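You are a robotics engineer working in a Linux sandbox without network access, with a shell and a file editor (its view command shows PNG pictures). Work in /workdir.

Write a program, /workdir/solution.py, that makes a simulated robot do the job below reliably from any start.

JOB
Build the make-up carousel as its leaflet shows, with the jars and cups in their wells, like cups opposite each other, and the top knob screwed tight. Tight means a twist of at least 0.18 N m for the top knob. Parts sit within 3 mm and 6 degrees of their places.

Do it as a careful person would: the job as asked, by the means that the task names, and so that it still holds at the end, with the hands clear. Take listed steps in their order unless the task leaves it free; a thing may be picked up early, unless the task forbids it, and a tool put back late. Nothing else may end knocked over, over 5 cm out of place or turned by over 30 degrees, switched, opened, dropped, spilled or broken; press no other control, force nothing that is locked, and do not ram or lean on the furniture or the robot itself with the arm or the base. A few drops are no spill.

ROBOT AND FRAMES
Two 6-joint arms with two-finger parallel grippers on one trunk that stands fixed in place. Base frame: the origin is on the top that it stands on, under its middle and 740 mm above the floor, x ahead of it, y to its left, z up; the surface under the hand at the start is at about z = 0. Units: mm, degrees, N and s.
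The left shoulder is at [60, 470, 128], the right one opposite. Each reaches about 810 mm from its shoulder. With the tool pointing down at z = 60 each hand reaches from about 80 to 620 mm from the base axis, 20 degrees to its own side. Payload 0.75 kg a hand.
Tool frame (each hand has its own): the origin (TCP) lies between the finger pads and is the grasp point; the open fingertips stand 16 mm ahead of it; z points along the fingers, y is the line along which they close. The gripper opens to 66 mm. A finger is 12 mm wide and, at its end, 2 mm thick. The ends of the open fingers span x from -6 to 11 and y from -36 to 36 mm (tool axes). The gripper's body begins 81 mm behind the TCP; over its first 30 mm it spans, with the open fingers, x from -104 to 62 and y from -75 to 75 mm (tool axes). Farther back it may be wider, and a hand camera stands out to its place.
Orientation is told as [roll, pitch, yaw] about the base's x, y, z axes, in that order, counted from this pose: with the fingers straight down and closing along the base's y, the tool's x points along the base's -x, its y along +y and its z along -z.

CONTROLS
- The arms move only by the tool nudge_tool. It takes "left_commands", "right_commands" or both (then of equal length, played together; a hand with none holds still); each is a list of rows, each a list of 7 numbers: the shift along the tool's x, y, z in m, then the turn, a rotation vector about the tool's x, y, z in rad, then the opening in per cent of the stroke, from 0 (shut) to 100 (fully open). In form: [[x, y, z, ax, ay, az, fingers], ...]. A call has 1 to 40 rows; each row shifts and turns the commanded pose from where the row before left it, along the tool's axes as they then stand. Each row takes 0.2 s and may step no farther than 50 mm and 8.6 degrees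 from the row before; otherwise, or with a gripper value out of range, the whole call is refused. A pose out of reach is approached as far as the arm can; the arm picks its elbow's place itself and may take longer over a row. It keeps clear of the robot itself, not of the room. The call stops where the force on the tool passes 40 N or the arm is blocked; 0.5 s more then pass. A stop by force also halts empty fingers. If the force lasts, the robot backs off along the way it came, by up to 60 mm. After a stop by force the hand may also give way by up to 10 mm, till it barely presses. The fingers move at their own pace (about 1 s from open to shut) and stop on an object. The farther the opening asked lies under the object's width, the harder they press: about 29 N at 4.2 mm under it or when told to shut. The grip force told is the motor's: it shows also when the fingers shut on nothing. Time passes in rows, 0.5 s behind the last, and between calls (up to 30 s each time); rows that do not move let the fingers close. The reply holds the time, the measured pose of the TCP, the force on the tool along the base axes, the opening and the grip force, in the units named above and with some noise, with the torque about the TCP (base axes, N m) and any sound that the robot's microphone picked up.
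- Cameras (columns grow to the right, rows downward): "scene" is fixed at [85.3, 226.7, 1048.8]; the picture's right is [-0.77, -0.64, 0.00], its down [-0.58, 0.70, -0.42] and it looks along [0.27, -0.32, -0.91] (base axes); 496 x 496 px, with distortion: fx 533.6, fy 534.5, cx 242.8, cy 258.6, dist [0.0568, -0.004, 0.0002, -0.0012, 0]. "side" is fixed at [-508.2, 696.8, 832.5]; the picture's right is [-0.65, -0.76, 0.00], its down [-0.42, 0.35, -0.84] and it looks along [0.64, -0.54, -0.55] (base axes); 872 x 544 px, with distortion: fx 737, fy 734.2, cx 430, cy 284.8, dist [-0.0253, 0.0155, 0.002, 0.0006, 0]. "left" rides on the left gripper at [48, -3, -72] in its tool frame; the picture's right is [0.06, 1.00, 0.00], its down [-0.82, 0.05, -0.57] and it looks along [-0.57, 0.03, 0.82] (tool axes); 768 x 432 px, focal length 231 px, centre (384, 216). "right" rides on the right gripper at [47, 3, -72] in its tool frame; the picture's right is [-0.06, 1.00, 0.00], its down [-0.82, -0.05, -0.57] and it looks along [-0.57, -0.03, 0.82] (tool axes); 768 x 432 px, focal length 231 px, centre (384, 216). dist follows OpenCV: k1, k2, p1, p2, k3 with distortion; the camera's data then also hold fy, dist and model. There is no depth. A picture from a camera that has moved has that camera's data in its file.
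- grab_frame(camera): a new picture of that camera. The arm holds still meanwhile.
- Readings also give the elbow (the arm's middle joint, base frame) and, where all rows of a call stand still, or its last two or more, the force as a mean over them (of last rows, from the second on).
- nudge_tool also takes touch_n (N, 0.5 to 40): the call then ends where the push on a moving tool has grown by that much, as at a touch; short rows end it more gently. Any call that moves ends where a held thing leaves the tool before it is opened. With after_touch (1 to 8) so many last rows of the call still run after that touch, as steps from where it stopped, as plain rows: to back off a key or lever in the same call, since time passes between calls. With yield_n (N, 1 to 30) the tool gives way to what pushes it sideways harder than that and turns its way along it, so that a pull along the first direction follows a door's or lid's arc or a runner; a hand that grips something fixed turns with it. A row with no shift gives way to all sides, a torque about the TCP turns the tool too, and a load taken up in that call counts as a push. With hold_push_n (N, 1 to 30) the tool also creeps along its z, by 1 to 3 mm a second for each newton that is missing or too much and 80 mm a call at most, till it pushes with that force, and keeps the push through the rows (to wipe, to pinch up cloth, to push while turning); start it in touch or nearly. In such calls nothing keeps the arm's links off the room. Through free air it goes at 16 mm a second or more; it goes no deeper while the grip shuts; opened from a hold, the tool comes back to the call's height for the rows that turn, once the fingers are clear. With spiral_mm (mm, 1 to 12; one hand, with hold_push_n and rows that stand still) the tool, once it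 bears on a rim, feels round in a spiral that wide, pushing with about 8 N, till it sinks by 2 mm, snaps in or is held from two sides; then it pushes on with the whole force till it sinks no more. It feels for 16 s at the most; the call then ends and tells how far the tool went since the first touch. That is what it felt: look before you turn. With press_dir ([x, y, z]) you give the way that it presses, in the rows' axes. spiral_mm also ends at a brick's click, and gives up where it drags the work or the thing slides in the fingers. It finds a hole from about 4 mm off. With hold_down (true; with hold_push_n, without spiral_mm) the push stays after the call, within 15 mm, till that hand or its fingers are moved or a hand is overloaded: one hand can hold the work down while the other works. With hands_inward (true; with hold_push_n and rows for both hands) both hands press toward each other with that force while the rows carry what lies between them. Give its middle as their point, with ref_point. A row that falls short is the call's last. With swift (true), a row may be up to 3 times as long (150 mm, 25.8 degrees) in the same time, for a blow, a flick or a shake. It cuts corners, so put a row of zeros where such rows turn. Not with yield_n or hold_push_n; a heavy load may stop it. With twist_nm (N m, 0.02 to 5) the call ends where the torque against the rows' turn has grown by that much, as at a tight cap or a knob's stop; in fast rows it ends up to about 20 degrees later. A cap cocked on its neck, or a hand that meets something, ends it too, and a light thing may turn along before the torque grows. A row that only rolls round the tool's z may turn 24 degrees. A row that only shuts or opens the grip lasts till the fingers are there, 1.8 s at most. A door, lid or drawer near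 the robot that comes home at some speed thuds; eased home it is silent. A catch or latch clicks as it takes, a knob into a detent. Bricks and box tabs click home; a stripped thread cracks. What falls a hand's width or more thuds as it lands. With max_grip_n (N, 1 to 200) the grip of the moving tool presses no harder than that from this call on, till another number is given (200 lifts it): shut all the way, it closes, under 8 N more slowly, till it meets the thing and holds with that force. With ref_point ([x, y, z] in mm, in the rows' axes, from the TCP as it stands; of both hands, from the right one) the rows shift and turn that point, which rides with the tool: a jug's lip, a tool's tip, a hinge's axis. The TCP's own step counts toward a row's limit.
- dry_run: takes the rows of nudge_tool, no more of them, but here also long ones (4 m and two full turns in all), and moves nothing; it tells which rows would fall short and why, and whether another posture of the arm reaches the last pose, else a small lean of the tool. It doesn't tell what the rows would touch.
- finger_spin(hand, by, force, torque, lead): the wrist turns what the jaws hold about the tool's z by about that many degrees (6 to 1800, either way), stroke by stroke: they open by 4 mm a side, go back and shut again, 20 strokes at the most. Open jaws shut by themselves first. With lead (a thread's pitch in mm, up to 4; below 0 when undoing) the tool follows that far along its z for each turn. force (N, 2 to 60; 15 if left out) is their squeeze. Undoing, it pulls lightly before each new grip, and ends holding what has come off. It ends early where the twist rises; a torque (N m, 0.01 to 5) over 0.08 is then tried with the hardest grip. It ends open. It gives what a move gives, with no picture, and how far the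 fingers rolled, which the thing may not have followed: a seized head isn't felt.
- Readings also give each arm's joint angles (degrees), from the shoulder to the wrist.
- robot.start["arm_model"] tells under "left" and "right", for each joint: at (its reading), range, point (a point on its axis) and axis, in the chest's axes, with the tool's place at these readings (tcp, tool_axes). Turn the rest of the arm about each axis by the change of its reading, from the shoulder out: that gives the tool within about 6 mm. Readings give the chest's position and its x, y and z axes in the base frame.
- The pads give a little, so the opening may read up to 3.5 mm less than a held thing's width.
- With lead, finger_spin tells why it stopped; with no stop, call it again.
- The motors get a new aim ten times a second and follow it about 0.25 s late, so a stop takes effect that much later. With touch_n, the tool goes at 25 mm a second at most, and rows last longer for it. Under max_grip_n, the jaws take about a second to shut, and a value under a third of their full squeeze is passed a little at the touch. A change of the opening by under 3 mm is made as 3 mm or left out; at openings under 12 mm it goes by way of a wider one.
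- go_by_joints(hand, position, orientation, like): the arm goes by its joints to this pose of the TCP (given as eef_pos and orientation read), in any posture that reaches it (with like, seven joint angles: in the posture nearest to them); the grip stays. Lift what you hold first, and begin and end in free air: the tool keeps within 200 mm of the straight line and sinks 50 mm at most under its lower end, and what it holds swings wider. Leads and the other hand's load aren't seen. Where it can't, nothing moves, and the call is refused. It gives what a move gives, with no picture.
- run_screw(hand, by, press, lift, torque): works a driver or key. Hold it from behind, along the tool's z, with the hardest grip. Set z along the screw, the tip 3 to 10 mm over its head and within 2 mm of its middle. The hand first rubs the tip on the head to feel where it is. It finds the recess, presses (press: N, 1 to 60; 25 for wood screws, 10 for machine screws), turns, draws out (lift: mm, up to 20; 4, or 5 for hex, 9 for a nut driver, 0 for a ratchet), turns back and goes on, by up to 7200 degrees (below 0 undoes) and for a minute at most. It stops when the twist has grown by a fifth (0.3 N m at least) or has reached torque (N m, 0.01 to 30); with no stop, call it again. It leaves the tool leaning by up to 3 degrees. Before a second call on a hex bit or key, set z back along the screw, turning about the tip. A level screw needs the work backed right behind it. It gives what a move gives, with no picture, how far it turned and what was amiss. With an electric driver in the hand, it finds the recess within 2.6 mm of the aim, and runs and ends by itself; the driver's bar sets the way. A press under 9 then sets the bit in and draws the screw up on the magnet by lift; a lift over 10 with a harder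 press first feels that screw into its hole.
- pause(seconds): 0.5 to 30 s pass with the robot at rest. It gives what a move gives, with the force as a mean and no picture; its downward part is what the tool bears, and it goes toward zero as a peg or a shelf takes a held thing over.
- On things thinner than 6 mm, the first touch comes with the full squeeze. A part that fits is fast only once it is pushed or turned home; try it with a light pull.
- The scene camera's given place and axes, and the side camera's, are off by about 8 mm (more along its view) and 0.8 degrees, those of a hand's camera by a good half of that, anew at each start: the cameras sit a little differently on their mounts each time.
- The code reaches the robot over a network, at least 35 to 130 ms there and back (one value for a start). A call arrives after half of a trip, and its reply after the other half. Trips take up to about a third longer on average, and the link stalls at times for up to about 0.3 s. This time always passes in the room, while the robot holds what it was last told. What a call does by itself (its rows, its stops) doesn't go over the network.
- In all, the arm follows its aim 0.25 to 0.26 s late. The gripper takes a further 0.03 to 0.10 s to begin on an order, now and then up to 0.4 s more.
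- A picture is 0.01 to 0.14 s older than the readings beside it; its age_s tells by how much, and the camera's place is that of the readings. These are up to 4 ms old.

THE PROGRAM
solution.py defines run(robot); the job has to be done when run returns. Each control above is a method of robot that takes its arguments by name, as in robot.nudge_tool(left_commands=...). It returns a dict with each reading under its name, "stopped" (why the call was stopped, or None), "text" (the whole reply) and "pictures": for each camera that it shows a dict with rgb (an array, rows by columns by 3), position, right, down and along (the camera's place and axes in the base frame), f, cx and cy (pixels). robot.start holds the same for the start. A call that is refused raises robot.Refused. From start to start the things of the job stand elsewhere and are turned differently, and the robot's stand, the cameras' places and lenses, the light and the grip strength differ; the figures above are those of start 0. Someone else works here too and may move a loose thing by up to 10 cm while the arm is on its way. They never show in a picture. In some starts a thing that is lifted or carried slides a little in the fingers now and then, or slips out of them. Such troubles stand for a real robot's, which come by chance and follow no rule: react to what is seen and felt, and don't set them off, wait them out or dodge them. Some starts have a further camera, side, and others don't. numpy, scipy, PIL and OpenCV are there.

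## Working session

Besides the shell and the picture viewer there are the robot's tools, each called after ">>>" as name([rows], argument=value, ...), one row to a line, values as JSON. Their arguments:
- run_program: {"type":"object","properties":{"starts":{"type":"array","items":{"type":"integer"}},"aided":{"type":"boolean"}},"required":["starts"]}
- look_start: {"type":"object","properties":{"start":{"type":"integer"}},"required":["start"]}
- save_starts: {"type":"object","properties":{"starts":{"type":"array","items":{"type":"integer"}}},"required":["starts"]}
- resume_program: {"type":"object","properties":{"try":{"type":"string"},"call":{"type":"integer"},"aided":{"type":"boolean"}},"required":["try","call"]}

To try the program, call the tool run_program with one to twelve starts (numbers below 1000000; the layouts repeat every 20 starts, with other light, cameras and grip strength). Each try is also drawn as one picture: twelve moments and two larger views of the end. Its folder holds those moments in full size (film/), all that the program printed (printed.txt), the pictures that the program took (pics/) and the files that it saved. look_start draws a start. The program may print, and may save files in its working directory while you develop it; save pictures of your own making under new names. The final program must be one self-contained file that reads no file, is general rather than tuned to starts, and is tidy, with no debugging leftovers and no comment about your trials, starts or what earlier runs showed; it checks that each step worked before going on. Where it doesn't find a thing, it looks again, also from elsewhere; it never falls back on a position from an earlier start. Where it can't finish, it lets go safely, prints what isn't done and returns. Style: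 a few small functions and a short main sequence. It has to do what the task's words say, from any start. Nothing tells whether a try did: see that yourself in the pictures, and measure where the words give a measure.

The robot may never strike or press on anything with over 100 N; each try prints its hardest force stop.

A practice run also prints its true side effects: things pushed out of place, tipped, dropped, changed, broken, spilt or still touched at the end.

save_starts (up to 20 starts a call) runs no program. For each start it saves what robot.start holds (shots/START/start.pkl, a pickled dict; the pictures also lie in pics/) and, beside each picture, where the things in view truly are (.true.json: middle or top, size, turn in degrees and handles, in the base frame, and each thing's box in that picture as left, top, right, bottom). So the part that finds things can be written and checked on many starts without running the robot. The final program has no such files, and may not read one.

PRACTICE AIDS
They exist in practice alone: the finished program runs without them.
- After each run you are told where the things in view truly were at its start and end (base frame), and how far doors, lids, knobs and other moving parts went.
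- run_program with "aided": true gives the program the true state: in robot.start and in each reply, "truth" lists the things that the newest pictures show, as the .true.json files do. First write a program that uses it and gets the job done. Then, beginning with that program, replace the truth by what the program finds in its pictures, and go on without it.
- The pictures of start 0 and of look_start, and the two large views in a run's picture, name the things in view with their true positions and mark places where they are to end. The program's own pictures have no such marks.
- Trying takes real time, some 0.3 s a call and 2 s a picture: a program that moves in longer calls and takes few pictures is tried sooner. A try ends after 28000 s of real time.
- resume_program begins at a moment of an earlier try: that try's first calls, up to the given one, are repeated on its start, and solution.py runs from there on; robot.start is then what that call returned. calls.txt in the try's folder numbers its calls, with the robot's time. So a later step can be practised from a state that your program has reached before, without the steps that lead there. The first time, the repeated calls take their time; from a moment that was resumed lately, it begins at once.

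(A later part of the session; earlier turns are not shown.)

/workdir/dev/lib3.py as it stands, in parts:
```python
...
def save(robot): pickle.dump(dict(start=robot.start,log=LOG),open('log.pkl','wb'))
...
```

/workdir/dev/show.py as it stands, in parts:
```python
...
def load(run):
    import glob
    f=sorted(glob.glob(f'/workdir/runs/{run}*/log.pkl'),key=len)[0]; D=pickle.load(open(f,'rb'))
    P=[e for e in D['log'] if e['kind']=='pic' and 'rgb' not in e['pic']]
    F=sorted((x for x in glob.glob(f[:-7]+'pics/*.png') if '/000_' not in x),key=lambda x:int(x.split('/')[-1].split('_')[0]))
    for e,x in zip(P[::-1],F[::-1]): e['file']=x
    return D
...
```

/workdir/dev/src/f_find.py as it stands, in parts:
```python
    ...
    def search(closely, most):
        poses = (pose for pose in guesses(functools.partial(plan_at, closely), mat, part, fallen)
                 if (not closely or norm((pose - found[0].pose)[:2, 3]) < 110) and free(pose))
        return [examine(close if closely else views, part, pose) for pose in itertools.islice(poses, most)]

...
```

>>> run_program(starts=[160,161,162,163,164,165,166,167,168,169,170,171])

```text
start 160: the program ran to its end; ended at 2597 s after 1195 calls; force stops 0; side effects: none; picture: runs/050_start160/film.png
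truly, at the start (base frame, mm): carousel foot middle [415.0, -115.0, 91.0], turned -16.0 degrees; bearing ring middle [364.0, 297.0, 13.0], turned -159.0 degrees; spacer sleeve middle [482.0, 331.0, 16.0], turned 93.0 degrees; collar middle [272.0, -23.0, 13.0], turned -90.0 degrees; large tier middle [425.0, 140.0, 39.0], turned -90.0 degrees; small tier middle [440.0, -285.0, 29.0], turned -90.0 degrees; divider middle [365.0, -435.0, 31.0], turned -90.0 degrees; powder jar middle [294.0, 40.0, 23.0], turned 21.0 degrees; tall cup middle [290.0, -215.0, 27.0], turned -90.0 degrees; divider middle [410.0, -435.0, 31.0], turned -90.0 degrees; powder jar middle [280.0, 110.0, 23.0], turned -90.0 degrees; low cup middle [283.0, -78.0, 21.0], turned -113.0 degrees; divider middle [455.0, -435.0, 31.0], turned -90.0 degrees; powder jar middle [361.0, 13.0, 23.0], turned -52.0 degrees; tall cup middle [233.0, -485.0, 24.0], turned -35.0 degrees; divider middle [500.0, -435.0, 31.0], turned -90.0 degrees
truly, at the end (base frame, mm): carousel foot middle [163.0, 9.0, 83.0], turned -23.0 degrees; bearing ring middle [162.0, 8.0, 19.0], turned 33.0 degrees; spacer sleeve middle [162.0, 9.0, 94.0], turned -175.0 degrees; large tier middle [162.0, 9.0, 55.0], turned 94.0 degrees; small tier middle [163.0, 9.0, 123.0], turned -91.0 degrees; divider middle [112.0, 5.0, 48.0], turned 5.0 degrees; tall cup middle [134.0, 40.0, 125.0], turned 10.0 degrees; divider middle [159.0, 58.0, 48.0], turned 94.0 degrees; powder jar middle [204.0, -27.0, 42.0], turned -14.0 degrees; low cup middle [194.0, 38.0, 119.0], turned -32.0 degrees; divider middle [165.0, -40.0, 48.0], turned 94.0 degrees; powder jar middle [125.0, -34.0, 42.0], turned 136.0 degrees; tall cup middle [193.0, -22.0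, 125.0], turned -155.0 degrees; divider middle [212.0, 13.0, 48.0], turned -176.0 degrees; powder jar middle [120.0, 45.0, 42.0], turned -25.0 degrees; low cup middle [132.0, -20.0, 119.0], turned -166.0 degrees
Trouble: the left arm was stopped: stopped in row 5 (left hand): the held thing left the tool; the commanded pose is now the measured one.
Trouble: the right arm was stopped: stopped in row 8 (right hand): the held thing left the tool; the commanded pose is now the measured one.
The carousel is built and its knob is tight.

start 161: the program ran to its end; ended at 3073 s after 1367 calls; force stops 0; side effects: none; picture: runs/050_start161/film.png
truly, at the start (base frame, mm): carousel foot middle [390.0, -85.0, 91.0], turned -90.0 degrees; bearing ring middle [170.0, 125.0, 5.0], turned -19.0 degrees; spacer sleeve middle [411.0, 324.0, 16.0], turned 30.0 degrees; collar middle [441.0, 259.0, 13.0], turned 137.0 degrees; large tier middle [425.0, 140.0, 39.0], turned -90.0 degrees; small tier middle [428.0, -301.0, 29.0], turned -4.0 degrees; divider middle [365.0, -435.0, 31.0], turned -90.0 degrees; powder jar middle [289.0, 44.0, 23.0], turned 44.0 degrees; tall cup middle [271.0, -126.0, 27.0], turned 163.0 degrees; divider middle [410.0, -435.0, 31.0], turned -90.0 degrees; powder jar middle [280.0, 110.0, 23.0], turned -90.0 degrees; low cup middle [344.0, -193.0, 21.0], turned 121.0 degrees; divider middle [455.0, -435.0, 31.0], turned -90.0 degrees; powder jar middle [280.0, 175.0, 23.0], turned -90.0 degrees; tall cup middle [251.0, -492.0, 27.0], turned 39.0 degrees; divider middle [500.0, -435.0, 31.0], turned -90.0 degrees
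truly, at the end (base frame, mm): carousel foot middle [163.0, -2.0, 83.0], turned 16.0 degrees; bearing ring middle [163.0, -1.0, 19.0], turned -25.0 degrees; spacer sleeve middle [163.0, -1.0, 94.0], turned -42.0 degrees; collar middle [163.0, -1.0, 148.0], turned 136.0 degrees; large tier middle [163.0, -1.0, 55.0], turned 138.0 degrees; small tier middle [163.0, -1.0, 123.0], turned 50.0 degrees; divider middle [200.0, -34.0, 48.0], turned -42.0 degrees; powder jar middle [108.0, -4.0, 42.0], turned -132.0 degrees; tall cup middle [205.0, 3.0, 125.0], turned 104.0 degrees; divider middle [127.0, 32.0, 48.0], turned -42.0 degrees; powder jar middle [166.0, -56.0, 42.0], turned 103.0 degrees; low cup middle [159.0, 41.0, 119.0], turned 174.0 degrees; divider middle [130.0, -38.0, 48.0], turned 48.0 degrees; powder jar middle [161.0, 54.0, 42.0], turned 64.0 degrees; tall cup middle [120.0, -4.0, 125.0], turned 63.0 degrees; divider middle [197.0, 36.0, 48.0], turned 48.0 degrees
Trouble: the divider is not in its place.
Trouble: no hand could take the divider as it lay.
Trouble: no hand could take the divider as it lay.
Trouble: the divider is not in its place.
Trouble: the divider is no longer there.
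The carousel is built and its knob is tight.

start 162: the program ran to its end; ended at 2435 s after 1154 calls; force stops 0; side effects: none; picture: runs/050_start162/film.png
truly, at the start (base frame, mm): carousel foot middle [412.0, 37.0, 91.0], turned -179.0 degrees; bearing ring middle [179.0, 251.0, 5.0], turned -167.0 degrees; spacer sleeve middle [440.0, 419.0, 16.0], turned -111.0 degrees; collar middle [272.0, 105.0, 13.0], turned 170.0 degrees; large tier middle [425.0, 240.0, 39.0], turned -90.0 degrees; small tier middle [440.0, -185.0, 29.0], turned -90.0 degrees; divider middle [365.0, -335.0, 31.0], turned -90.0 degrees; powder jar middle [302.0, -64.0, 23.0], turned -102.0 degrees; tall cup middle [372.0, -79.0, 27.0], turned 154.0 degrees; divider middle [410.0, -335.0, 31.0], turned -90.0 degrees; powder jar middle [279.0, 185.0, 23.0], turned -139.0 degrees; low cup middle [333.0, -184.0, 21.0], turned -106.0 degrees; divider middle [455.0, -335.0, 31.0], turned -90.0 degrees; powder jar middle [280.0, 275.0, 23.0], turned -90.0 degrees; tall cup middle [256.0, -313.0, 27.0], turned -180.0 degrees; divider middle [500.0, -335.0, 31.0], turned -90.0 degrees
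truly, at the end (base frame, mm): carousel foot middle [159.0, 8.0, 83.0], turned 71.0 degrees; bearing ring middle [159.0, 7.0, 19.0], turned 171.0 degrees; spacer sleeve middle [159.0, 8.0, 94.0], turned 87.0 degrees; collar middle [159.0, 8.0, 148.0], turned 59.0 degrees; large tier middle [159.0, 7.0, 55.0], turned -9.0 degrees; small tier middle [159.0, 8.0, 123.0], turned -10.0 degrees; divider middle [167.0, 57.0, 48.0], turned -99.0 degrees; powder jar middle [115.0, -26.0, 42.0], turned 20.0 degrees; tall cup middle [193.0, 32.0, 125.0], turned 130.0 degrees; divider middle [208.0, 0.0, 48.0], turned -9.0 degrees; powder jar middle [192.0, -38.0, 42.0], turned 60.0 degrees; low cup middle [134.0, 44.0, 119.0], turned -19.0 degrees; divider middle [110.0, 15.0, 48.0], turned -9.0 degrees; powder jar middle [204.0, 40.0, 42.0], turned -135.0 degrees; tall cup middle [124.0, -16.0, 125.0], turned 177.0 degrees; divider middle [152.0, -43.0, 48.0], turned -99.0 degrees
Trouble: the powder jar is no longer there.
Trouble: the left arm was stopped: stopped in row 5 (left hand): the held thing left the tool; the commanded pose is now the measured one.
The carousel is built and its knob is tight.

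start 163: the program ran to its end; ended at 2498 s after 1174 calls; force stops 0; side effects: none; picture: runs/050_start163/film.png
truly, at the start (base frame, mm): carousel foot middle [423.0, 57.0, 91.0], turned -8.0 degrees; bearing ring middle [132.0, 216.0, 5.0], turned 117.0 degrees; spacer sleeve middle [418.0, 404.0, 16.0], turned 102.0 degrees; collar middle [272.0, 77.0, 13.0], turned -90.0 degrees; large tier middle [425.0, 240.0, 39.0], turned -90.0 degrees; small tier middle [421.0, -183.0, 29.0], turned -171.0 degrees; divider middle [365.0, -335.0, 31.0], turned -90.0 degrees; powder jar middle [279.0, 33.0, 23.0], turned 4.0 degrees; tall cup middle [312.0, -114.0, 27.0], turned -7.0 degrees; divider middle [410.0, -335.0, 31.0], turned -90.0 degrees; powder jar middle [280.0, 210.0, 23.0], turned -90.0 degrees; low cup middle [290.0, -183.0, 21.0], turned -90.0 degrees; divider middle [455.0, -335.0, 31.0], turned -90.0 degrees; powder jar middle [280.0, 275.0, 23.0], turned -90.0 degrees; tall cup middle [278.0, -259.0, 27.0], turned -113.0 degrees; divider middle [500.0, -335.0, 31.0], turned -90.0 degrees
truly, at the end (base frame, mm): carousel foot middle [164.0, 8.0, 83.0], turned 44.0 degrees; bearing ring middle [165.0, 8.0, 19.0], turned 105.0 degrees; spacer sleeve middle [165.0, 8.0, 94.0], turned -71.0 degrees; collar middle [164.0, 8.0, 148.0], turned -131.0 degrees; large tier middle [164.0, 8.0, 55.0], turned 23.0 degrees; small tier middle [164.0, 8.0, 123.0], turned -155.0 degrees; divider middle [145.0, 53.0, 48.0], turned -67.0 degrees; powder jar middle [185.0, 59.0, 42.0], turned 72.0 degrees; tall cup middle [123.0, 22.0, 125.0], turned 94.0 degrees; divider middle [117.0, -12.0, 48.0], turned 23.0 degrees; powder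 jar middle [113.0, 29.0, 42.0], turned -31.0 degrees; low cup middle [150.0, -32.0, 119.0], turned -79.0 degrees; divider middle [184.0, -38.0, 48.0], turned 113.0 degrees; powder jar middle [216.0, -13.0, 42.0], turned -71.0 degrees; tall cup middle [205.0, -7.0, 125.0], turned 5.0 degrees; divider middle [210.0, 28.0, 48.0], turned 23.0 degrees
Trouble: the left arm was stopped: stopped in row 5 (left hand): the held thing left the tool; the commanded pose is now the measured one.
Trouble: the right arm was stopped: stopped in row 6 (right hand): the held thing left the tool; the commanded pose is now the measured one.
Trouble: the small tier has lost some of its load.
The carousel is built and its knob is tight.

start 164: the program ran to its end; ended at 2024 s after 978 calls; force stops 0; side effects: none; picture: runs/050_start164/film.png
truly, at the start (base frame, mm): carousel foot middle [421.0, 31.0, 91.0], turned -62.0 degrees; bearing ring middle [374.0, 409.0, 13.0], turned 50.0 degrees; spacer sleeve middle [479.0, 405.0, 16.0], turned 176.0 degrees; collar middle [272.0, 77.0, 13.0], turned -90.0 degrees; large tier middle [425.0, 240.0, 39.0], turned -90.0 degrees; small tier middle [440.0, -185.0, 29.0], turned -90.0 degrees; divider middle [365.0, -335.0, 31.0], turned -90.0 degrees; powder jar middle [278.0, 18.0, 23.0], turned 16.0 degrees; tall cup middle [314.0, -133.0, 27.0], turned -13.0 degrees; divider middle [410.0, -335.0, 31.0], turned -90.0 degrees; powder jar middle [280.0, 210.0, 23.0], turned -90.0 degrees; low cup middle [297.0, -229.0, 21.0], turned 174.0 degrees; divider middle [455.0, -335.0, 31.0], turned -90.0 degrees; powder jar middle [280.0, 275.0, 23.0], turned -90.0 degrees; tall cup middle [119.0, -328.0, 19.0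], turned 101.0 degrees; divider middle [500.0, -335.0, 31.0], turned -90.0 degrees
truly, at the end (base frame, mm): carousel foot middle [165.0, -7.0, 83.0], turned -170.0 degrees; bearing ring middle [165.0, -7.0, 19.0], turned -115.0 degrees; spacer sleeve middle [165.0, -8.0, 94.0], turned 8.0 degrees; collar middle [165.0, -7.0, 148.0], turned 101.0 degrees; large tier middle [165.0, -7.0, 55.0], turned -10.0 degrees; small tier middle [165.0, -8.0, 123.0], turned -9.0 degrees; divider middle [174.0, 41.0, 48.0], turned -100.0 degrees; powder jar middle [120.0, -40.0, 42.0], turned -131.0 degrees; tall cup middle [199.0, 17.0, 125.0], turned -39.0 degrees; divider middle [214.0, -16.0, 48.0], turned -10.0 degrees; powder jar middle [197.0, -53.0, 42.0], turned -84.0 degrees; low cup middle [139.0, 27.0, 119.0], turned -101.0 degrees; divider middle [117.0, 1.0, 48.0], turned -10.0 degrees; powder jar middle [211.0, 24.0, 42.0], turned -16.0 degrees; tall cup middle [130.0, -33.0, 125.0], turned 76.0 degrees; divider middle [157.0, -58.0, 48.0], turned 80.0 degrees
The carousel is built and its knob is tight.

start 165: the program ran to its end; ended at 2015 s after 973 calls; force stops 0; side effects: none; picture: runs/050_start165/film.png
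truly, at the start (base frame, mm): carousel foot middle [425.0, -93.0, 91.0], turned 158.0 degrees; bearing ring middle [170.0, 192.0, 5.0], turned 73.0 degrees; spacer sleeve middle [473.0, 285.0, 16.0], turned -26.0 degrees; collar middle [272.0, -23.0, 13.0], turned -90.0 degrees; large tier middle [425.0, 140.0, 39.0], turned -90.0 degrees; small tier middle [440.0, -285.0, 29.0], turned -90.0 degrees; divider middle [365.0, -435.0, 31.0], turned -90.0 degrees; powder jar middle [280.0, 45.0, 23.0], turned -90.0 degrees; tall cup middle [290.0, -215.0, 27.0], turned -90.0 degrees; divider middle [410.0, -435.0, 31.0], turned -90.0 degrees; powder jar middle [280.0, 110.0, 23.0], turned -90.0 degrees; low cup middle [299.0, -84.0, 21.0], turned -116.0 degrees; divider middle [455.0, -435.0, 31.0], turned -90.0 degrees; powder jar middle [280.0, 175.0, 23.0], turned -90.0 degrees; tall cup middle [164.0, -383.0, 19.0], turned -68.0 degrees; divider middle [500.0, -435.0, 31.0], turned -90.0 degrees
truly, at the end (base frame, mm): carousel foot middle [157.0, 3.0, 83.0], turned 111.0 degrees; bearing ring middle [157.0, 2.0, 19.0], turned 51.0 degrees; spacer sleeve middle [157.0, 2.0, 94.0], turned -106.0 degrees; collar middle [157.0, 3.0, 148.0], turned 61.0 degrees; large tier middle [157.0, 2.0, 55.0], turned -137.0 degrees; small tier middle [157.0, 3.0, 123.0], turned -48.0 degrees; divider middle [191.0, -34.0, 48.0], turned 133.0 degrees; powder jar middle [101.0, 4.0, 42.0], turned -133.0 degrees; tall cup middle [200.0, 1.0, 125.0], turned -132.0 degrees; divider middle [193.0, 36.0, 48.0], turned -137.0 degrees; powder jar middle [155.0, -53.0, 42.0], turned -122.0 degrees; low cup middle [160.0, 46.0, 119.0], turned -89.0 degrees; divider middle [123.0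, 38.0, 48.0], turned -47.0 degrees; powder jar middle [213.0, 0.0, 42.0], turned 169.0 degrees; tall cup middle [115.0, 5.0, 125.0], turned -109.0 degrees; divider middle [121.0, -32.0, 48.0], turned 43.0 degrees
The carousel is built and its knob is tight.

start 166: the program ran to its end; ended at 2326 s after 1067 calls; force stops 0; side effects: none; picture: runs/050_start166/film.png
truly, at the start (base frame, mm): carousel foot middle [429.0, 36.0, 91.0], turned 161.0 degrees; bearing ring middle [179.0, 290.0, 5.0], turned -30.0 degrees; spacer sleeve middle [471.0, 404.0, 16.0], turned 115.0 degrees; collar middle [275.0, 93.0, 13.0], turned 138.0 degrees; large tier middle [425.0, 240.0, 39.0], turned -90.0 degrees; small tier middle [440.0, -185.0, 29.0], turned -90.0 degrees; divider middle [365.0, -335.0, 31.0], turned -90.0 degrees; powder jar middle [280.0, 145.0, 23.0], turned -90.0 degrees; tall cup middle [290.0, -115.0, 27.0], turned -90.0 degrees; divider middle [410.0, -335.0, 31.0], turned -90.0 degrees; powder jar middle [271.0, 206.0, 23.0], turned 85.0 degrees; low cup middle [321.0, -191.0, 21.0], turned -38.0 degrees; divider middle [455.0, -335.0, 31.0], turned -90.0 degrees; powder jar middle [280.0, 275.0, 23.0], turned -90.0 degrees; tall cup middle [234.0, -268.0, 24.0], turned 117.0 degrees; divider middle [500.0, -335.0, 31.0], turned -90.0 degrees
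truly, at the end (base frame, mm): carousel foot middle [161.0, -3.0, 83.0], turned 51.0 degrees; bearing ring middle [161.0, -3.0, 19.0], turned 171.0 degrees; spacer sleeve middle [161.0, -2.0, 94.0], turned -63.0 degrees; collar middle [162.0, -3.0, 148.0], turned 47.0 degrees; large tier middle [161.0, -2.0, 55.0], turned -107.0 degrees; small tier middle [161.0, -3.0, 123.0], turned -20.0 degrees; divider middle [208.0, -17.0, 48.0], turned -17.0 degrees; powder jar middle [187.0, -51.0, 42.0], turned 107.0 degrees; tall cup middle [143.0, 36.0, 125.0], turned -34.0 degrees; divider middle [146.0, -49.0, 48.0], turned -107.0 degrees; powder jar middle [112.0, -29.0, 42.0], turned -8.0 degrees; low cup middle [200.0, 16.0, 119.0], turned -54.0 degrees; divider middle [114.0, 12.0, 48.0], turned 163.0 degrees; powder jar middle [135.0, 47.0, 42.0], turned 89.0 degrees; tall cup middle [180.0, -41.0, 125.0], turned -168.0 degrees; divider middle [175.0, 44.0, 48.0], turned 73.0 degrees
Trouble: the right arm was stopped: stopped in row 1 (right hand): the held thing left the tool; the commanded pose is now the measured one.
Trouble: the powder jar is no longer there.
The carousel is built and its knob is tight.

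start 167: the program ran to its end; ended at 2052 s after 972 calls; force stops 0; side effects: none; picture: runs/050_start167/film.png
truly, at the start (base frame, mm): carousel foot middle [418.0, 33.0, 91.0], turned -165.0 degrees; bearing ring middle [359.0, 388.0, 13.0], turned -109.0 degrees; spacer sleeve middle [423.0, 421.0, 16.0], turned -46.0 degrees; collar middle [282.0, 44.0, 13.0], turned 157.0 degrees; large tier middle [425.0, 240.0, 39.0], turned -90.0 degrees; small tier middle [440.0, -185.0, 29.0], turned -90.0 degrees; divider middle [365.0, -335.0, 31.0], turned -90.0 degrees; powder jar middle [280.0, 145.0, 23.0], turned -90.0 degrees; tall cup middle [332.0, -123.0, 27.0], turned -125.0 degrees; divider middle [410.0, -335.0, 31.0], turned -90.0 degrees; powder jar middle [280.0, 210.0, 23.0], turned -90.0 degrees; low cup middle [290.0, -183.0, 21.0], turned -90.0 degrees; divider middle [455.0, -335.0, 31.0], turned -90.0 degrees; powder jar middle [280.0, 275.0, 23.0], turned -90.0 degrees; tall cup middle [210.0, -334.0, 17.0], turned -97.0 degrees; divider middle [500.0, -335.0, 31.0], turned -90.0 degrees
truly, at the end (base frame, mm): carousel foot middle [162.0, -1.0, 83.0], turned 88.0 degrees; bearing ring middle [162.0, -1.0, 19.0], turned 168.0 degrees; spacer sleeve middle [163.0, -1.0, 94.0], turned 11.0 degrees; large tier middle [163.0, 0.0, 55.0], turned -63.0 degrees; small tier middle [162.0, 0.0, 123.0], turned -62.0 degrees; divider middle [185.0, -44.0, 48.0], turned 117.0 degrees; powder jar middle [146.0, -53.0, 42.0], turned 62.0 degrees; tall cup middle [175.0, 40.0, 125.0], turned -114.0 degrees; divider middle [118.0, -23.0, 48.0], turned -153.0 degrees; powder jar middle [110.0, 16.0, 42.0], turned 112.0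 degrees; low cup middle [203.0, -14.0, 119.0], turned 12.0 degrees; divider middle [207.0, 22.0, 48.0], turned -153.0 degrees; powder jar middle [181.0, 53.0, 42.0], turned 23.0 degrees; tall cup middle [149.0, -40.0, 125.0], turned -106.0 degrees; divider middle [140.0, 43.0, 48.0], turned -63.0 degrees; powder jar middle [216.0, -17.0, 42.0], turned -17.0 degrees
The carousel is built and its knob is tight.

start 168: the program ran to its end; ended at 2175 s after 1033 calls; force stops 0; side effects: none; picture: runs/050_start168/film.png
truly, at the start (base frame, mm): carousel foot middle [437.0, -33.0, 91.0], turned -96.0 degrees; bearing ring middle [350.0, 340.0, 13.0], turned -90.0 degrees; spacer sleeve middle [478.0, 368.0, 16.0], turned -95.0 degrees; collar middle [272.0, 27.0, 13.0], turned -90.0 degrees; large tier middle [425.0, 190.0, 39.0], turned -90.0 degrees; small tier middle [440.0, -235.0, 29.0], turned -90.0 degrees; divider middle [365.0, -385.0, 31.0], turned -90.0 degrees; powder jar middle [295.0, 83.0, 23.0], turned -163.0 degrees; tall cup middle [281.0, -125.0, 27.0], turned -177.0 degrees; divider middle [410.0, -385.0, 31.0], turned -90.0 degrees; powder jar middle [280.0, 160.0, 23.0], turned -90.0 degrees; low cup middle [298.0, -215.0, 21.0], turned 171.0 degrees; divider middle [455.0, -385.0, 31.0], turned -90.0 degrees; powder jar middle [280.0, 225.0, 23.0], turned -90.0 degrees; tall cup middle [299.0, -437.0, 27.0], turned 67.0 degrees; divider middle [500.0, -385.0, 31.0], turned -90.0 degrees
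truly, at the end (base frame, mm): carousel foot middle [159.0, 3.0, 83.0], turned -148.0 degrees; bearing ring middle [159.0, 4.0, 19.0], turned 125.0 degrees; spacer sleeve middle [159.0, 3.0, 94.0], turned 112.0 degrees; collar middle [160.0, 3.0, 148.0], turned -106.0 degrees; large tier middle [160.0, 3.0, 55.0], turned 27.0 degrees; small tier middle [159.0, 4.0, 123.0], turned 24.0 degrees; divider middle [138.0, 47.0, 48.0], turned -63.0 degrees; powder jar middle [107.0, 21.0, 42.0], turned -142.0 degrees; tall cup middle [119.0, 19.0, 125.0], turned -77.0 degrees; divider middle [116.0, -19.0, 48.0], turned 27.0 degrees; powder jar middle [177.0, 56.0, 42.0], turned 43.0 degrees; low cup middle [174.0, 45.0, 119.0], turned -161.0 degrees; divider middle [183.0, -42.0, 48.0], turned 117.0 degrees; powder jar middle [213.0, -14.0, 42.0], turned -67.0 degrees; tall cup middle [199.0, -11.0, 125.0], turned 47.0 degrees; divider middle [204.0, 26.0, 48.0], turned 27.0 degrees
Trouble: the large tier is no longer there.
The carousel is built and its knob is tight.

start 169: the program ran to its end; ended at 2305 s after 1111 calls; force stops 0; side effects: none; picture: runs/050_start169/film.png
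truly, at the start (base frame, mm): carousel foot middle [450.0, 2.0, 91.0], turned -89.0 degrees; bearing ring middle [130.0, 223.0, 5.0], turned -97.0 degrees; spacer sleeve middle [440.0, 390.0, 16.0], turned -90.0 degrees; collar middle [331.0, 84.0, 13.0], turned 19.0 degrees; large tier middle [425.0, 240.0, 39.0], turned -90.0 degrees; small tier middle [397.0, -193.0, 29.0], turned 172.0 degrees; divider middle [365.0, -335.0, 31.0], turned -90.0 degrees; powder jar middle [273.0, -47.0, 23.0], turned -12.0 degrees; tall cup middle [290.0, -115.0, 27.0], turned -90.0 degrees; divider middle [410.0, -335.0, 31.0], turned -90.0 degrees; powder jar middle [280.0, 210.0, 23.0], turned -90.0 degrees; low cup middle [285.0, -196.0, 21.0], turned -160.0 degrees; divider middle [455.0, -335.0, 31.0], turned -90.0 degrees; powder jar middle [280.0, 275.0, 23.0], turned -90.0 degrees; tall cup middle [286.0, -362.0, 27.0], turned 51.0 degrees; divider middle [500.0, -335.0, 31.0], turned -90.0 degrees
truly, at the end (base frame, mm): carousel foot middle [157.0, 1.0, 83.0], turned -37.0 degrees; bearing ring middle [157.0, 1.0, 19.0], turned -110.0 degrees; spacer sleeve middle [157.0, 1.0, 94.0], turned -165.0 degrees; collar middle [157.0, 1.0, 148.0], turned -118.0 degrees; large tier middle [157.0, 0.0, 55.0], turned 55.0 degrees; small tier middle [157.0, 1.0, 123.0], turned -127.0 degrees; divider middle [117.0, 29.0, 48.0], turned 145.0 degrees; powder jar middle [167.0, -54.0, 42.0], turned -54.0 degrees; tall cup middle [199.0, 7.0, 125.0], turned -140.0 degrees; divider middle [186.0, 40.0, 48.0], turned -125.0 degrees; powder jar middle [103.0, -9.0, 42.0], turned -41.0 degrees; low cup middle [151.0, 44.0, 119.0], turned -100.0 degrees; divider middle [129.0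, -40.0, 48.0], turned 55.0 degrees; powder jar middle [212.0, 9.0, 42.0], turned -40.0 degrees; tall cup middle [114.0, -5.0, 125.0], turned 40.0 degrees; divider middle [199.0, -29.0, 48.0], turned -35.0 degrees
Trouble: the divider is no longer there.
Trouble: the left arm was stopped: stopped in row 7 (left hand): the held thing left the tool; the commanded pose is now the measured one.
The carousel is built and its knob is tight.

start 170: the program ran to its end; ended at 2259 s after 1083 calls; force stops 0; side effects: none; picture: runs/050_start170/film.png
truly, at the start (base frame, mm): carousel foot middle [390.0, 15.0, 91.0], turned -90.0 degrees; bearing ring middle [129.0, 243.0, 5.0], turned 57.0 degrees; spacer sleeve middle [383.0, 432.0, 16.0], turned 101.0 degrees; collar middle [326.0, -130.0, 13.0], turned 170.0 degrees; large tier middle [425.0, 240.0, 39.0], turned -90.0 degrees; small tier middle [433.0, -204.0, 29.0], turned 6.0 degrees; divider middle [365.0, -335.0, 31.0], turned -90.0 degrees; powder jar middle [280.0, 145.0, 23.0], turned -90.0 degrees; tall cup middle [273.0, -239.0, 27.0], turned -135.0 degrees; divider middle [410.0, -335.0, 31.0], turned -90.0 degrees; powder jar middle [280.0, 210.0, 23.0], turned -90.0 degrees; low cup middle [290.0, -183.0, 21.0], turned -90.0 degrees; divider middle [455.0, -335.0, 31.0], turned -90.0 degrees; powder jar middle [280.0, 275.0, 23.0], turned -90.0 degrees; tall cup middle [171.0, -301.0, 19.0], turned -88.0 degrees; divider middle [500.0, -335.0, 31.0], turned -90.0 degrees
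truly, at the end (base frame, mm): carousel foot middle [160.0, 11.0, 83.0], turned 157.0 degrees; bearing ring middle [161.0, 11.0, 19.0], turned 144.0 degrees; spacer sleeve middle [161.0, 12.0, 94.0], turned 21.0 degrees; collar middle [160.0, 11.0, 148.0], turned -118.0 degrees; large tier middle [161.0, 11.0, 55.0], turned -20.0 degrees; small tier middle [160.0, 12.0, 123.0], turned 73.0 degrees; divider middle [178.0, 59.0, 48.0], turned -110.0 degrees; powder jar middle [185.0, -39.0, 42.0], turned -177.0 degrees; tall cup middle [141.0, 50.0, 125.0], turned -57.0 degrees; divider middle [207.0, -5.0, 48.0], turned -19.0 degrees; powder jar middle [211.0, 34.0, 42.0], turned -145.0 degrees; low cup middle [199.0, 31.0, 119.0], turned -102.0 degrees; divider middle [114.0, 27.0, 48.0], turned -19.0 degrees; powder jar middle [110.0, -13.0, 42.0], turned 158.0 degrees; tall cup middle [181.0, -26.0, 125.0], turned 97.0 degrees; divider middle [144.0, -37.0, 48.0], turned -110.0 degrees
Trouble: the powder jar is no longer there.
The carousel is built and its knob is tight.

start 171: the program ran to its end; ended at 2165 s after 1068 calls; force stops 0; side effects: none; picture: runs/050_start171/film.png
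truly, at the start (base frame, mm): carousel foot middle [390.0, 15.0, 91.0], turned -90.0 degrees; bearing ring middle [163.0, 337.0, 5.0], turned 121.0 degrees; spacer sleeve middle [424.0, 425.0, 16.0], turned -66.0 degrees; collar middle [272.0, 77.0, 13.0], turned -90.0 degrees; large tier middle [425.0, 240.0, 39.0], turned -90.0 degrees; small tier middle [440.0, -185.0, 29.0], turned -90.0 degrees; divider middle [365.0, -335.0, 31.0], turned -90.0 degrees; powder jar middle [288.0, 280.0, 23.0], turned -85.0 degrees; tall cup middle [289.0, -125.0, 27.0], turned -115.0 degrees; divider middle [410.0, -335.0, 31.0], turned -90.0 degrees; powder jar middle [275.0, 186.0, 23.0], turned -15.0 degrees; low cup middle [277.0, -214.0, 21.0], turned 10.0 degrees; divider middle [455.0, -335.0, 31.0], turned -90.0 degrees; powder jar middle [368.0, 117.0, 23.0], turned 12.0 degrees; tall cup middle [297.0, -364.0, 27.0], turned -40.0 degrees; divider middle [500.0, -335.0, 31.0], turned -90.0 degrees
truly, at the end (base frame, mm): carousel foot middle [163.0, -5.0, 83.0], turned 164.0 degrees; bearing ring middle [163.0, -5.0, 19.0], turned -175.0 degrees; spacer sleeve middle [163.0, -6.0, 94.0], turned 38.0 degrees; collar middle [163.0, -5.0, 148.0], turned 149.0 degrees; large tier middle [163.0, -6.0, 55.0], turned -17.0 degrees; small tier middle [162.0, -5.0, 123.0], turned -20.0 degrees; divider middle [211.0, -20.0, 48.0], turned 163.0 degrees; powder jar middle [137.0, 43.0, 42.0], turned 74.0 degrees; tall cup middle [201.0, 13.0, 125.0], turned -149.0 degrees; divider middle [148.0, -53.0, 48.0], turned -107.0 degrees; powder jar middle [114.0, -32.0, 42.0], turned -127.0 degrees; low cup middle [144.0, 34.0, 119.0], turned 65.0 degrees; divider middle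 [116.0, 8.0, 48.0], turned 163.0 degrees; powder jar middle [189.0, -55.0, 42.0], turned 169.0 degrees; tall cup middle [123.0, -24.0, 125.0], turned -33.0 degrees; divider middle [177.0, 41.0, 48.0], turned 73.0 degrees
The carousel is built and its knob is tight.
```

```bash
cd /workdir/dev; cat ends.py; ls ../runs/050_start160 ../runs/050_start160/film; ls ../runs/050_start160/pics | tail -5; tail -5 ../runs/050_start160/calls.txt | cut -c1-400; diff <(cat src/*.py) ../solution.py && echo same
```

```text
"""montage of the last hand pictures of runs"""
import sys,glob,os,re
from PIL import Image,ImageDraw
runs=sorted(glob.glob('/workdir/runs/%s_*'%sys.argv[1]))
W,H=400,290
M=Image.new('RGB',(W*4,H*((len(runs)+3)//4)))
for i,r in enumerate(runs):
    f=sorted([p for p in glob.glob(r+'/pics/*.png') if re.search('left|right',os.path.basename(p))],key=lambda p:int(re.match(r'\d+',os.path.basename(p)).group()))[-1]
    im=Image.open(f).convert('RGB').crop((244,40,524,243)).resize((W,H),Image.LANCZOS)
    im=im.point(lambda v:int(255*(v/255)**.75))
    ImageDraw.Draw(im).text((4,4),r.split('/')[-1],fill='yellow'); M.paste(im,(i%4*W,i//4*H))
M.save('/tmp/m.png')
../runs/050_start160:
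calls.txt
film
film.png
pics
printed.txt
solution.py

../runs/050_start160/film:
00_0s.png
01_47s.png
02_126s.png
03_247s.png
04_383s.png
05_594s.png
06_921s.png
07_1175s.png
08_1454s.png
09_1795s.png
10_2209s.png
11_2597s.png
954_left.png
955_left.json
955_left.png
972_left.json
972_left.png
1191 2587.0 s go_by_joints
1192 2587.8 s go_by_joints
1193 2594.9 s nudge_tool
1194 2595.7 s go_by_joints
1195 2597.3 s nudge_tool
same
```

```bash
cd /workdir/dev; python3 ends.py 050; cp /tmp/m.png /tmp/ends.png; python3 - <<'E'
import glob
from PIL import Image,ImageDraw
runs=sorted(glob.glob('/workdir/runs/050_*'))
for h in (0,1):
    M=Image.new('RGB',(496*3,496*2))
    for i,r in enumerate(runs[6*h:6*h+6]):
        f=sorted(glob.glob(r+'/film/11_*'))[0]; im=Image.open(f).convert('RGB'); 
        im=im.resize((496,496)).point(lambda v:int(255*(v/255)**.7)); ImageDraw.Draw(im).text((4,4),r.split('/')[-1],fill='yellow'); M.paste(im,(i%3*496,i//3*496))
    M.save(f'/tmp/scene{h}.png')
E
```

```text
(no output)
```

View /tmp/scene0.png

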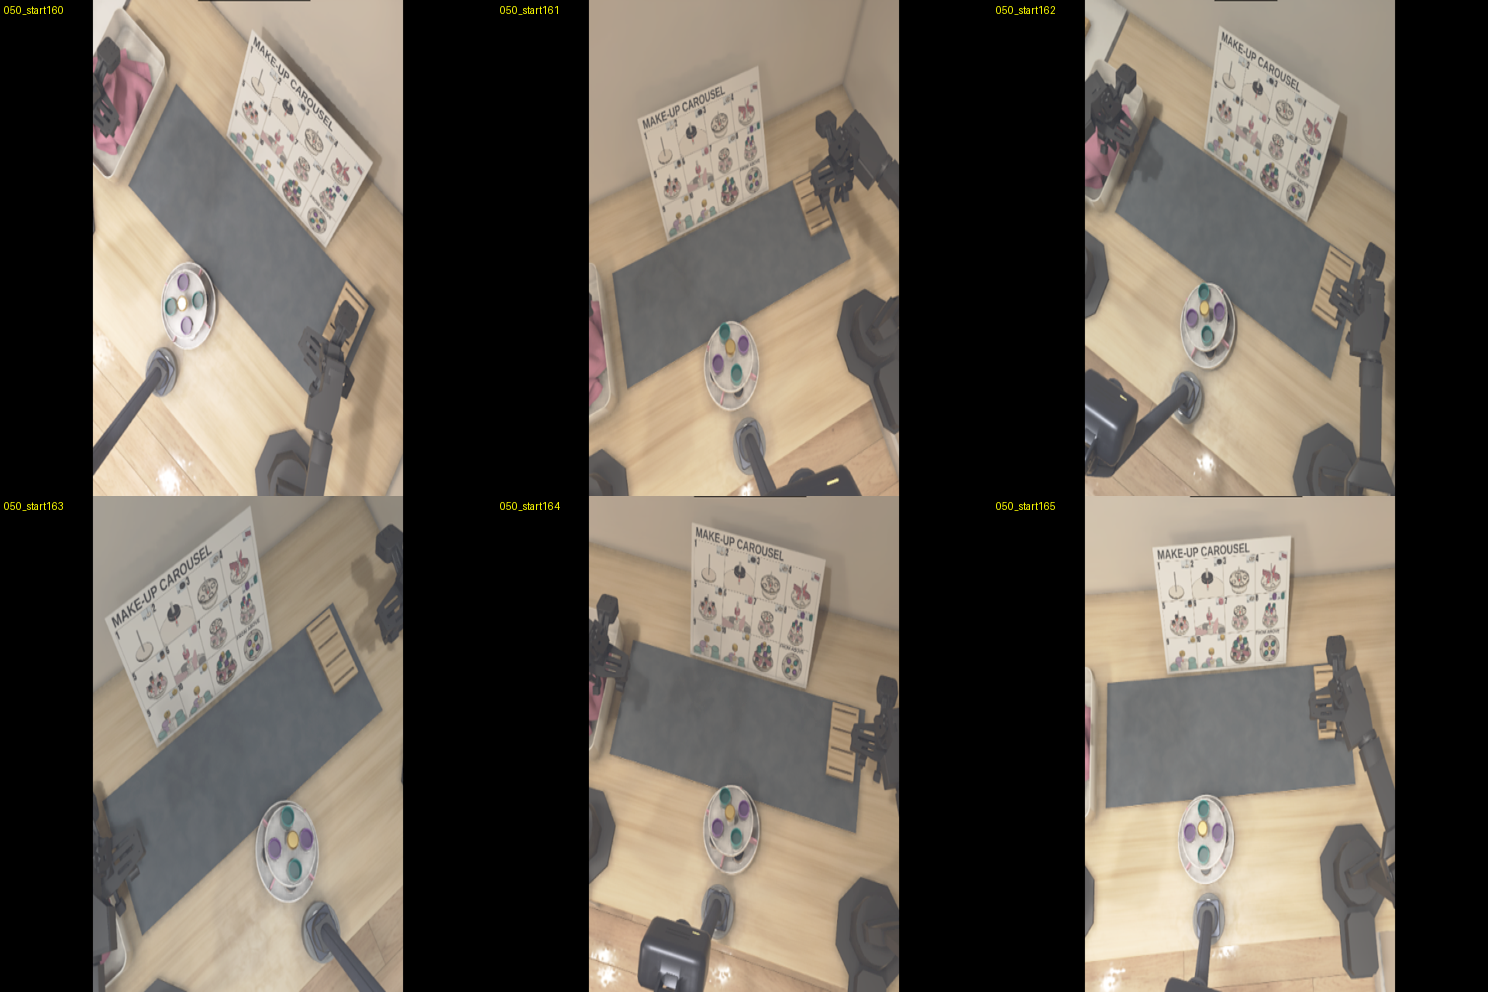

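View /tmp/scene1.png

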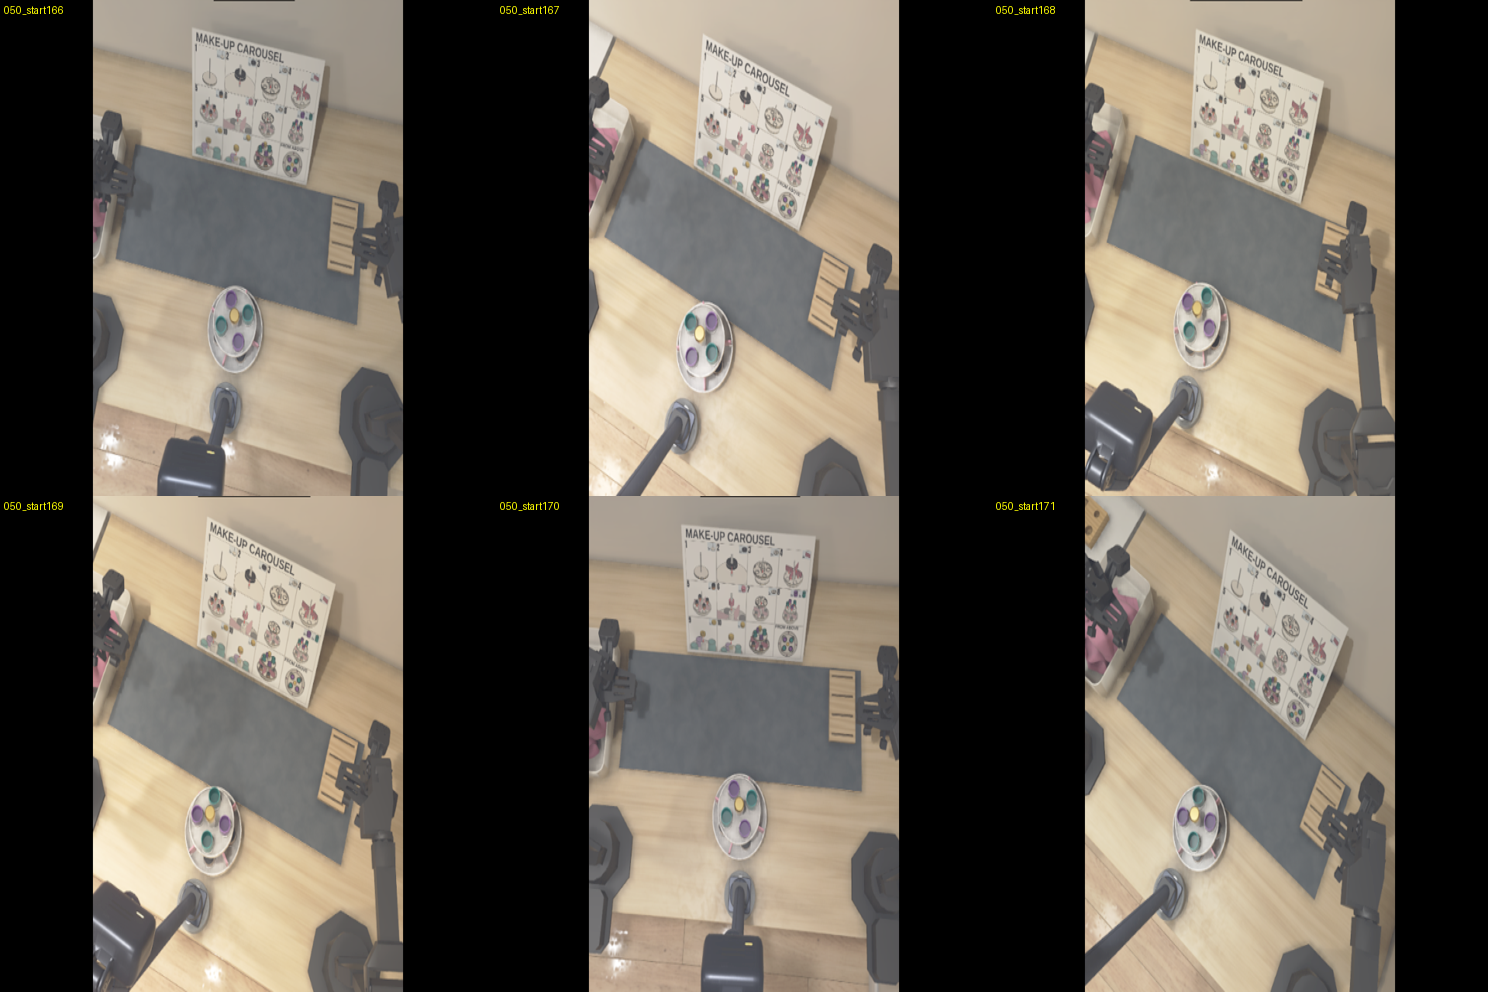

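View /tmp/ends.png

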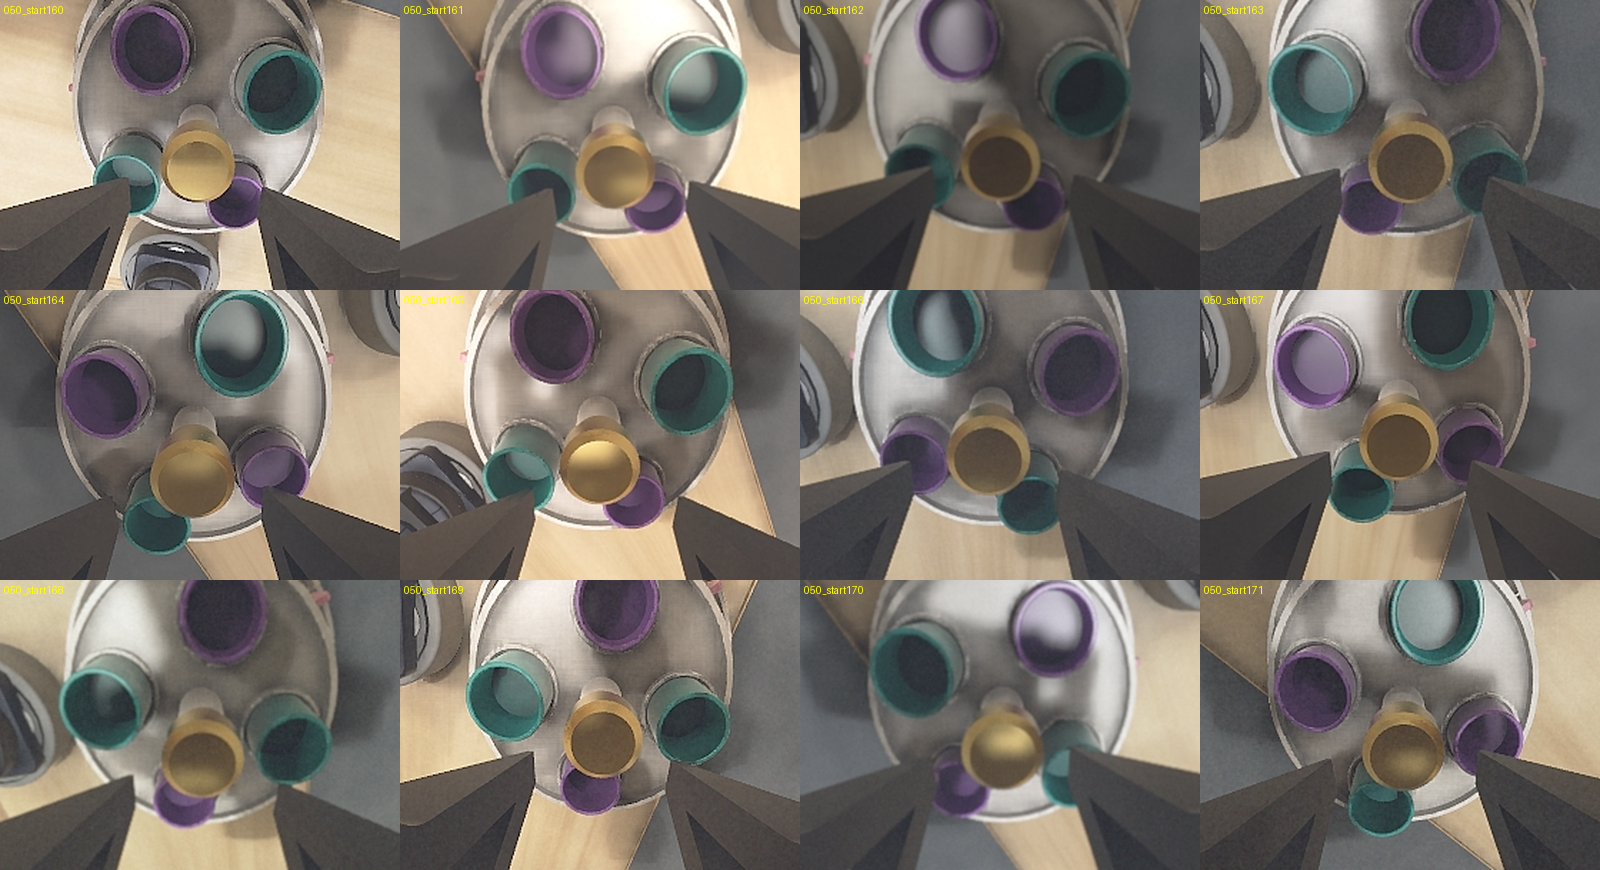

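```bash
cd /workdir/dev; cat > lower.py <<'E'
import sys,glob,os,re,json,numpy as np
from PIL import Image,ImageDraw
runs=sorted(glob.glob('/workdir/runs/%s_*'%sys.argv[1])); W,H=400,352
M=Image.new('RGB',(W*4,H*3))
for i,r in enumerate(runs):
    P=sorted([p for p in glob.glob(r+'/pics/*.png') if re.search('left|right',os.path.basename(p))],key=lambda p:int(re.match(r'\d+',os.path.basename(p)).group()))
    def cam(p):
        try: d=json.load(open(p[:-3]+'json'))
        except Exception: return np.zeros(3)
        return np.array(d.get('position',d.get('pos',[0,0,0])),float)
    C=[cam(p) for p in P]; ok=[c[2]>255 and np.hypot(c[0]-162,c[1]-3)<125 for c in C]
    G=[k for k in range(len(P)-3) if all(ok[k:k+4]) and np.ptp([c[2] for c in C[k:k+4]])<25 and np.hypot(*(np.mean(C[k:k+4],0)[:2]-[162,3]))<25]
    def teal(p):
        a=np.asarray(Image.open(p).convert('RGB').crop((310,70,460,230)),float)+5; return (np.log(a[...,1]/a[...,0])>.4).mean()
    G=[k for k in G if teal(P[k])<.004]
    f=P[G[-1]+int(sys.argv[2])]; im=Image.open(f).convert('RGB').crop((279,60,489,245)).resize((W,H),Image.LANCZOS).point(lambda v:int(255*(v/255)**.75))
    ImageDraw.Draw(im).text((4,4),r.split('/')[-1]+' '+os.path.basename(f),fill='yellow'); M.paste(im,(i%4*W,i//4*H))
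M.save('/tmp/m.png')
E
python3 lower.py 050 1
```

```text
(no output)
```

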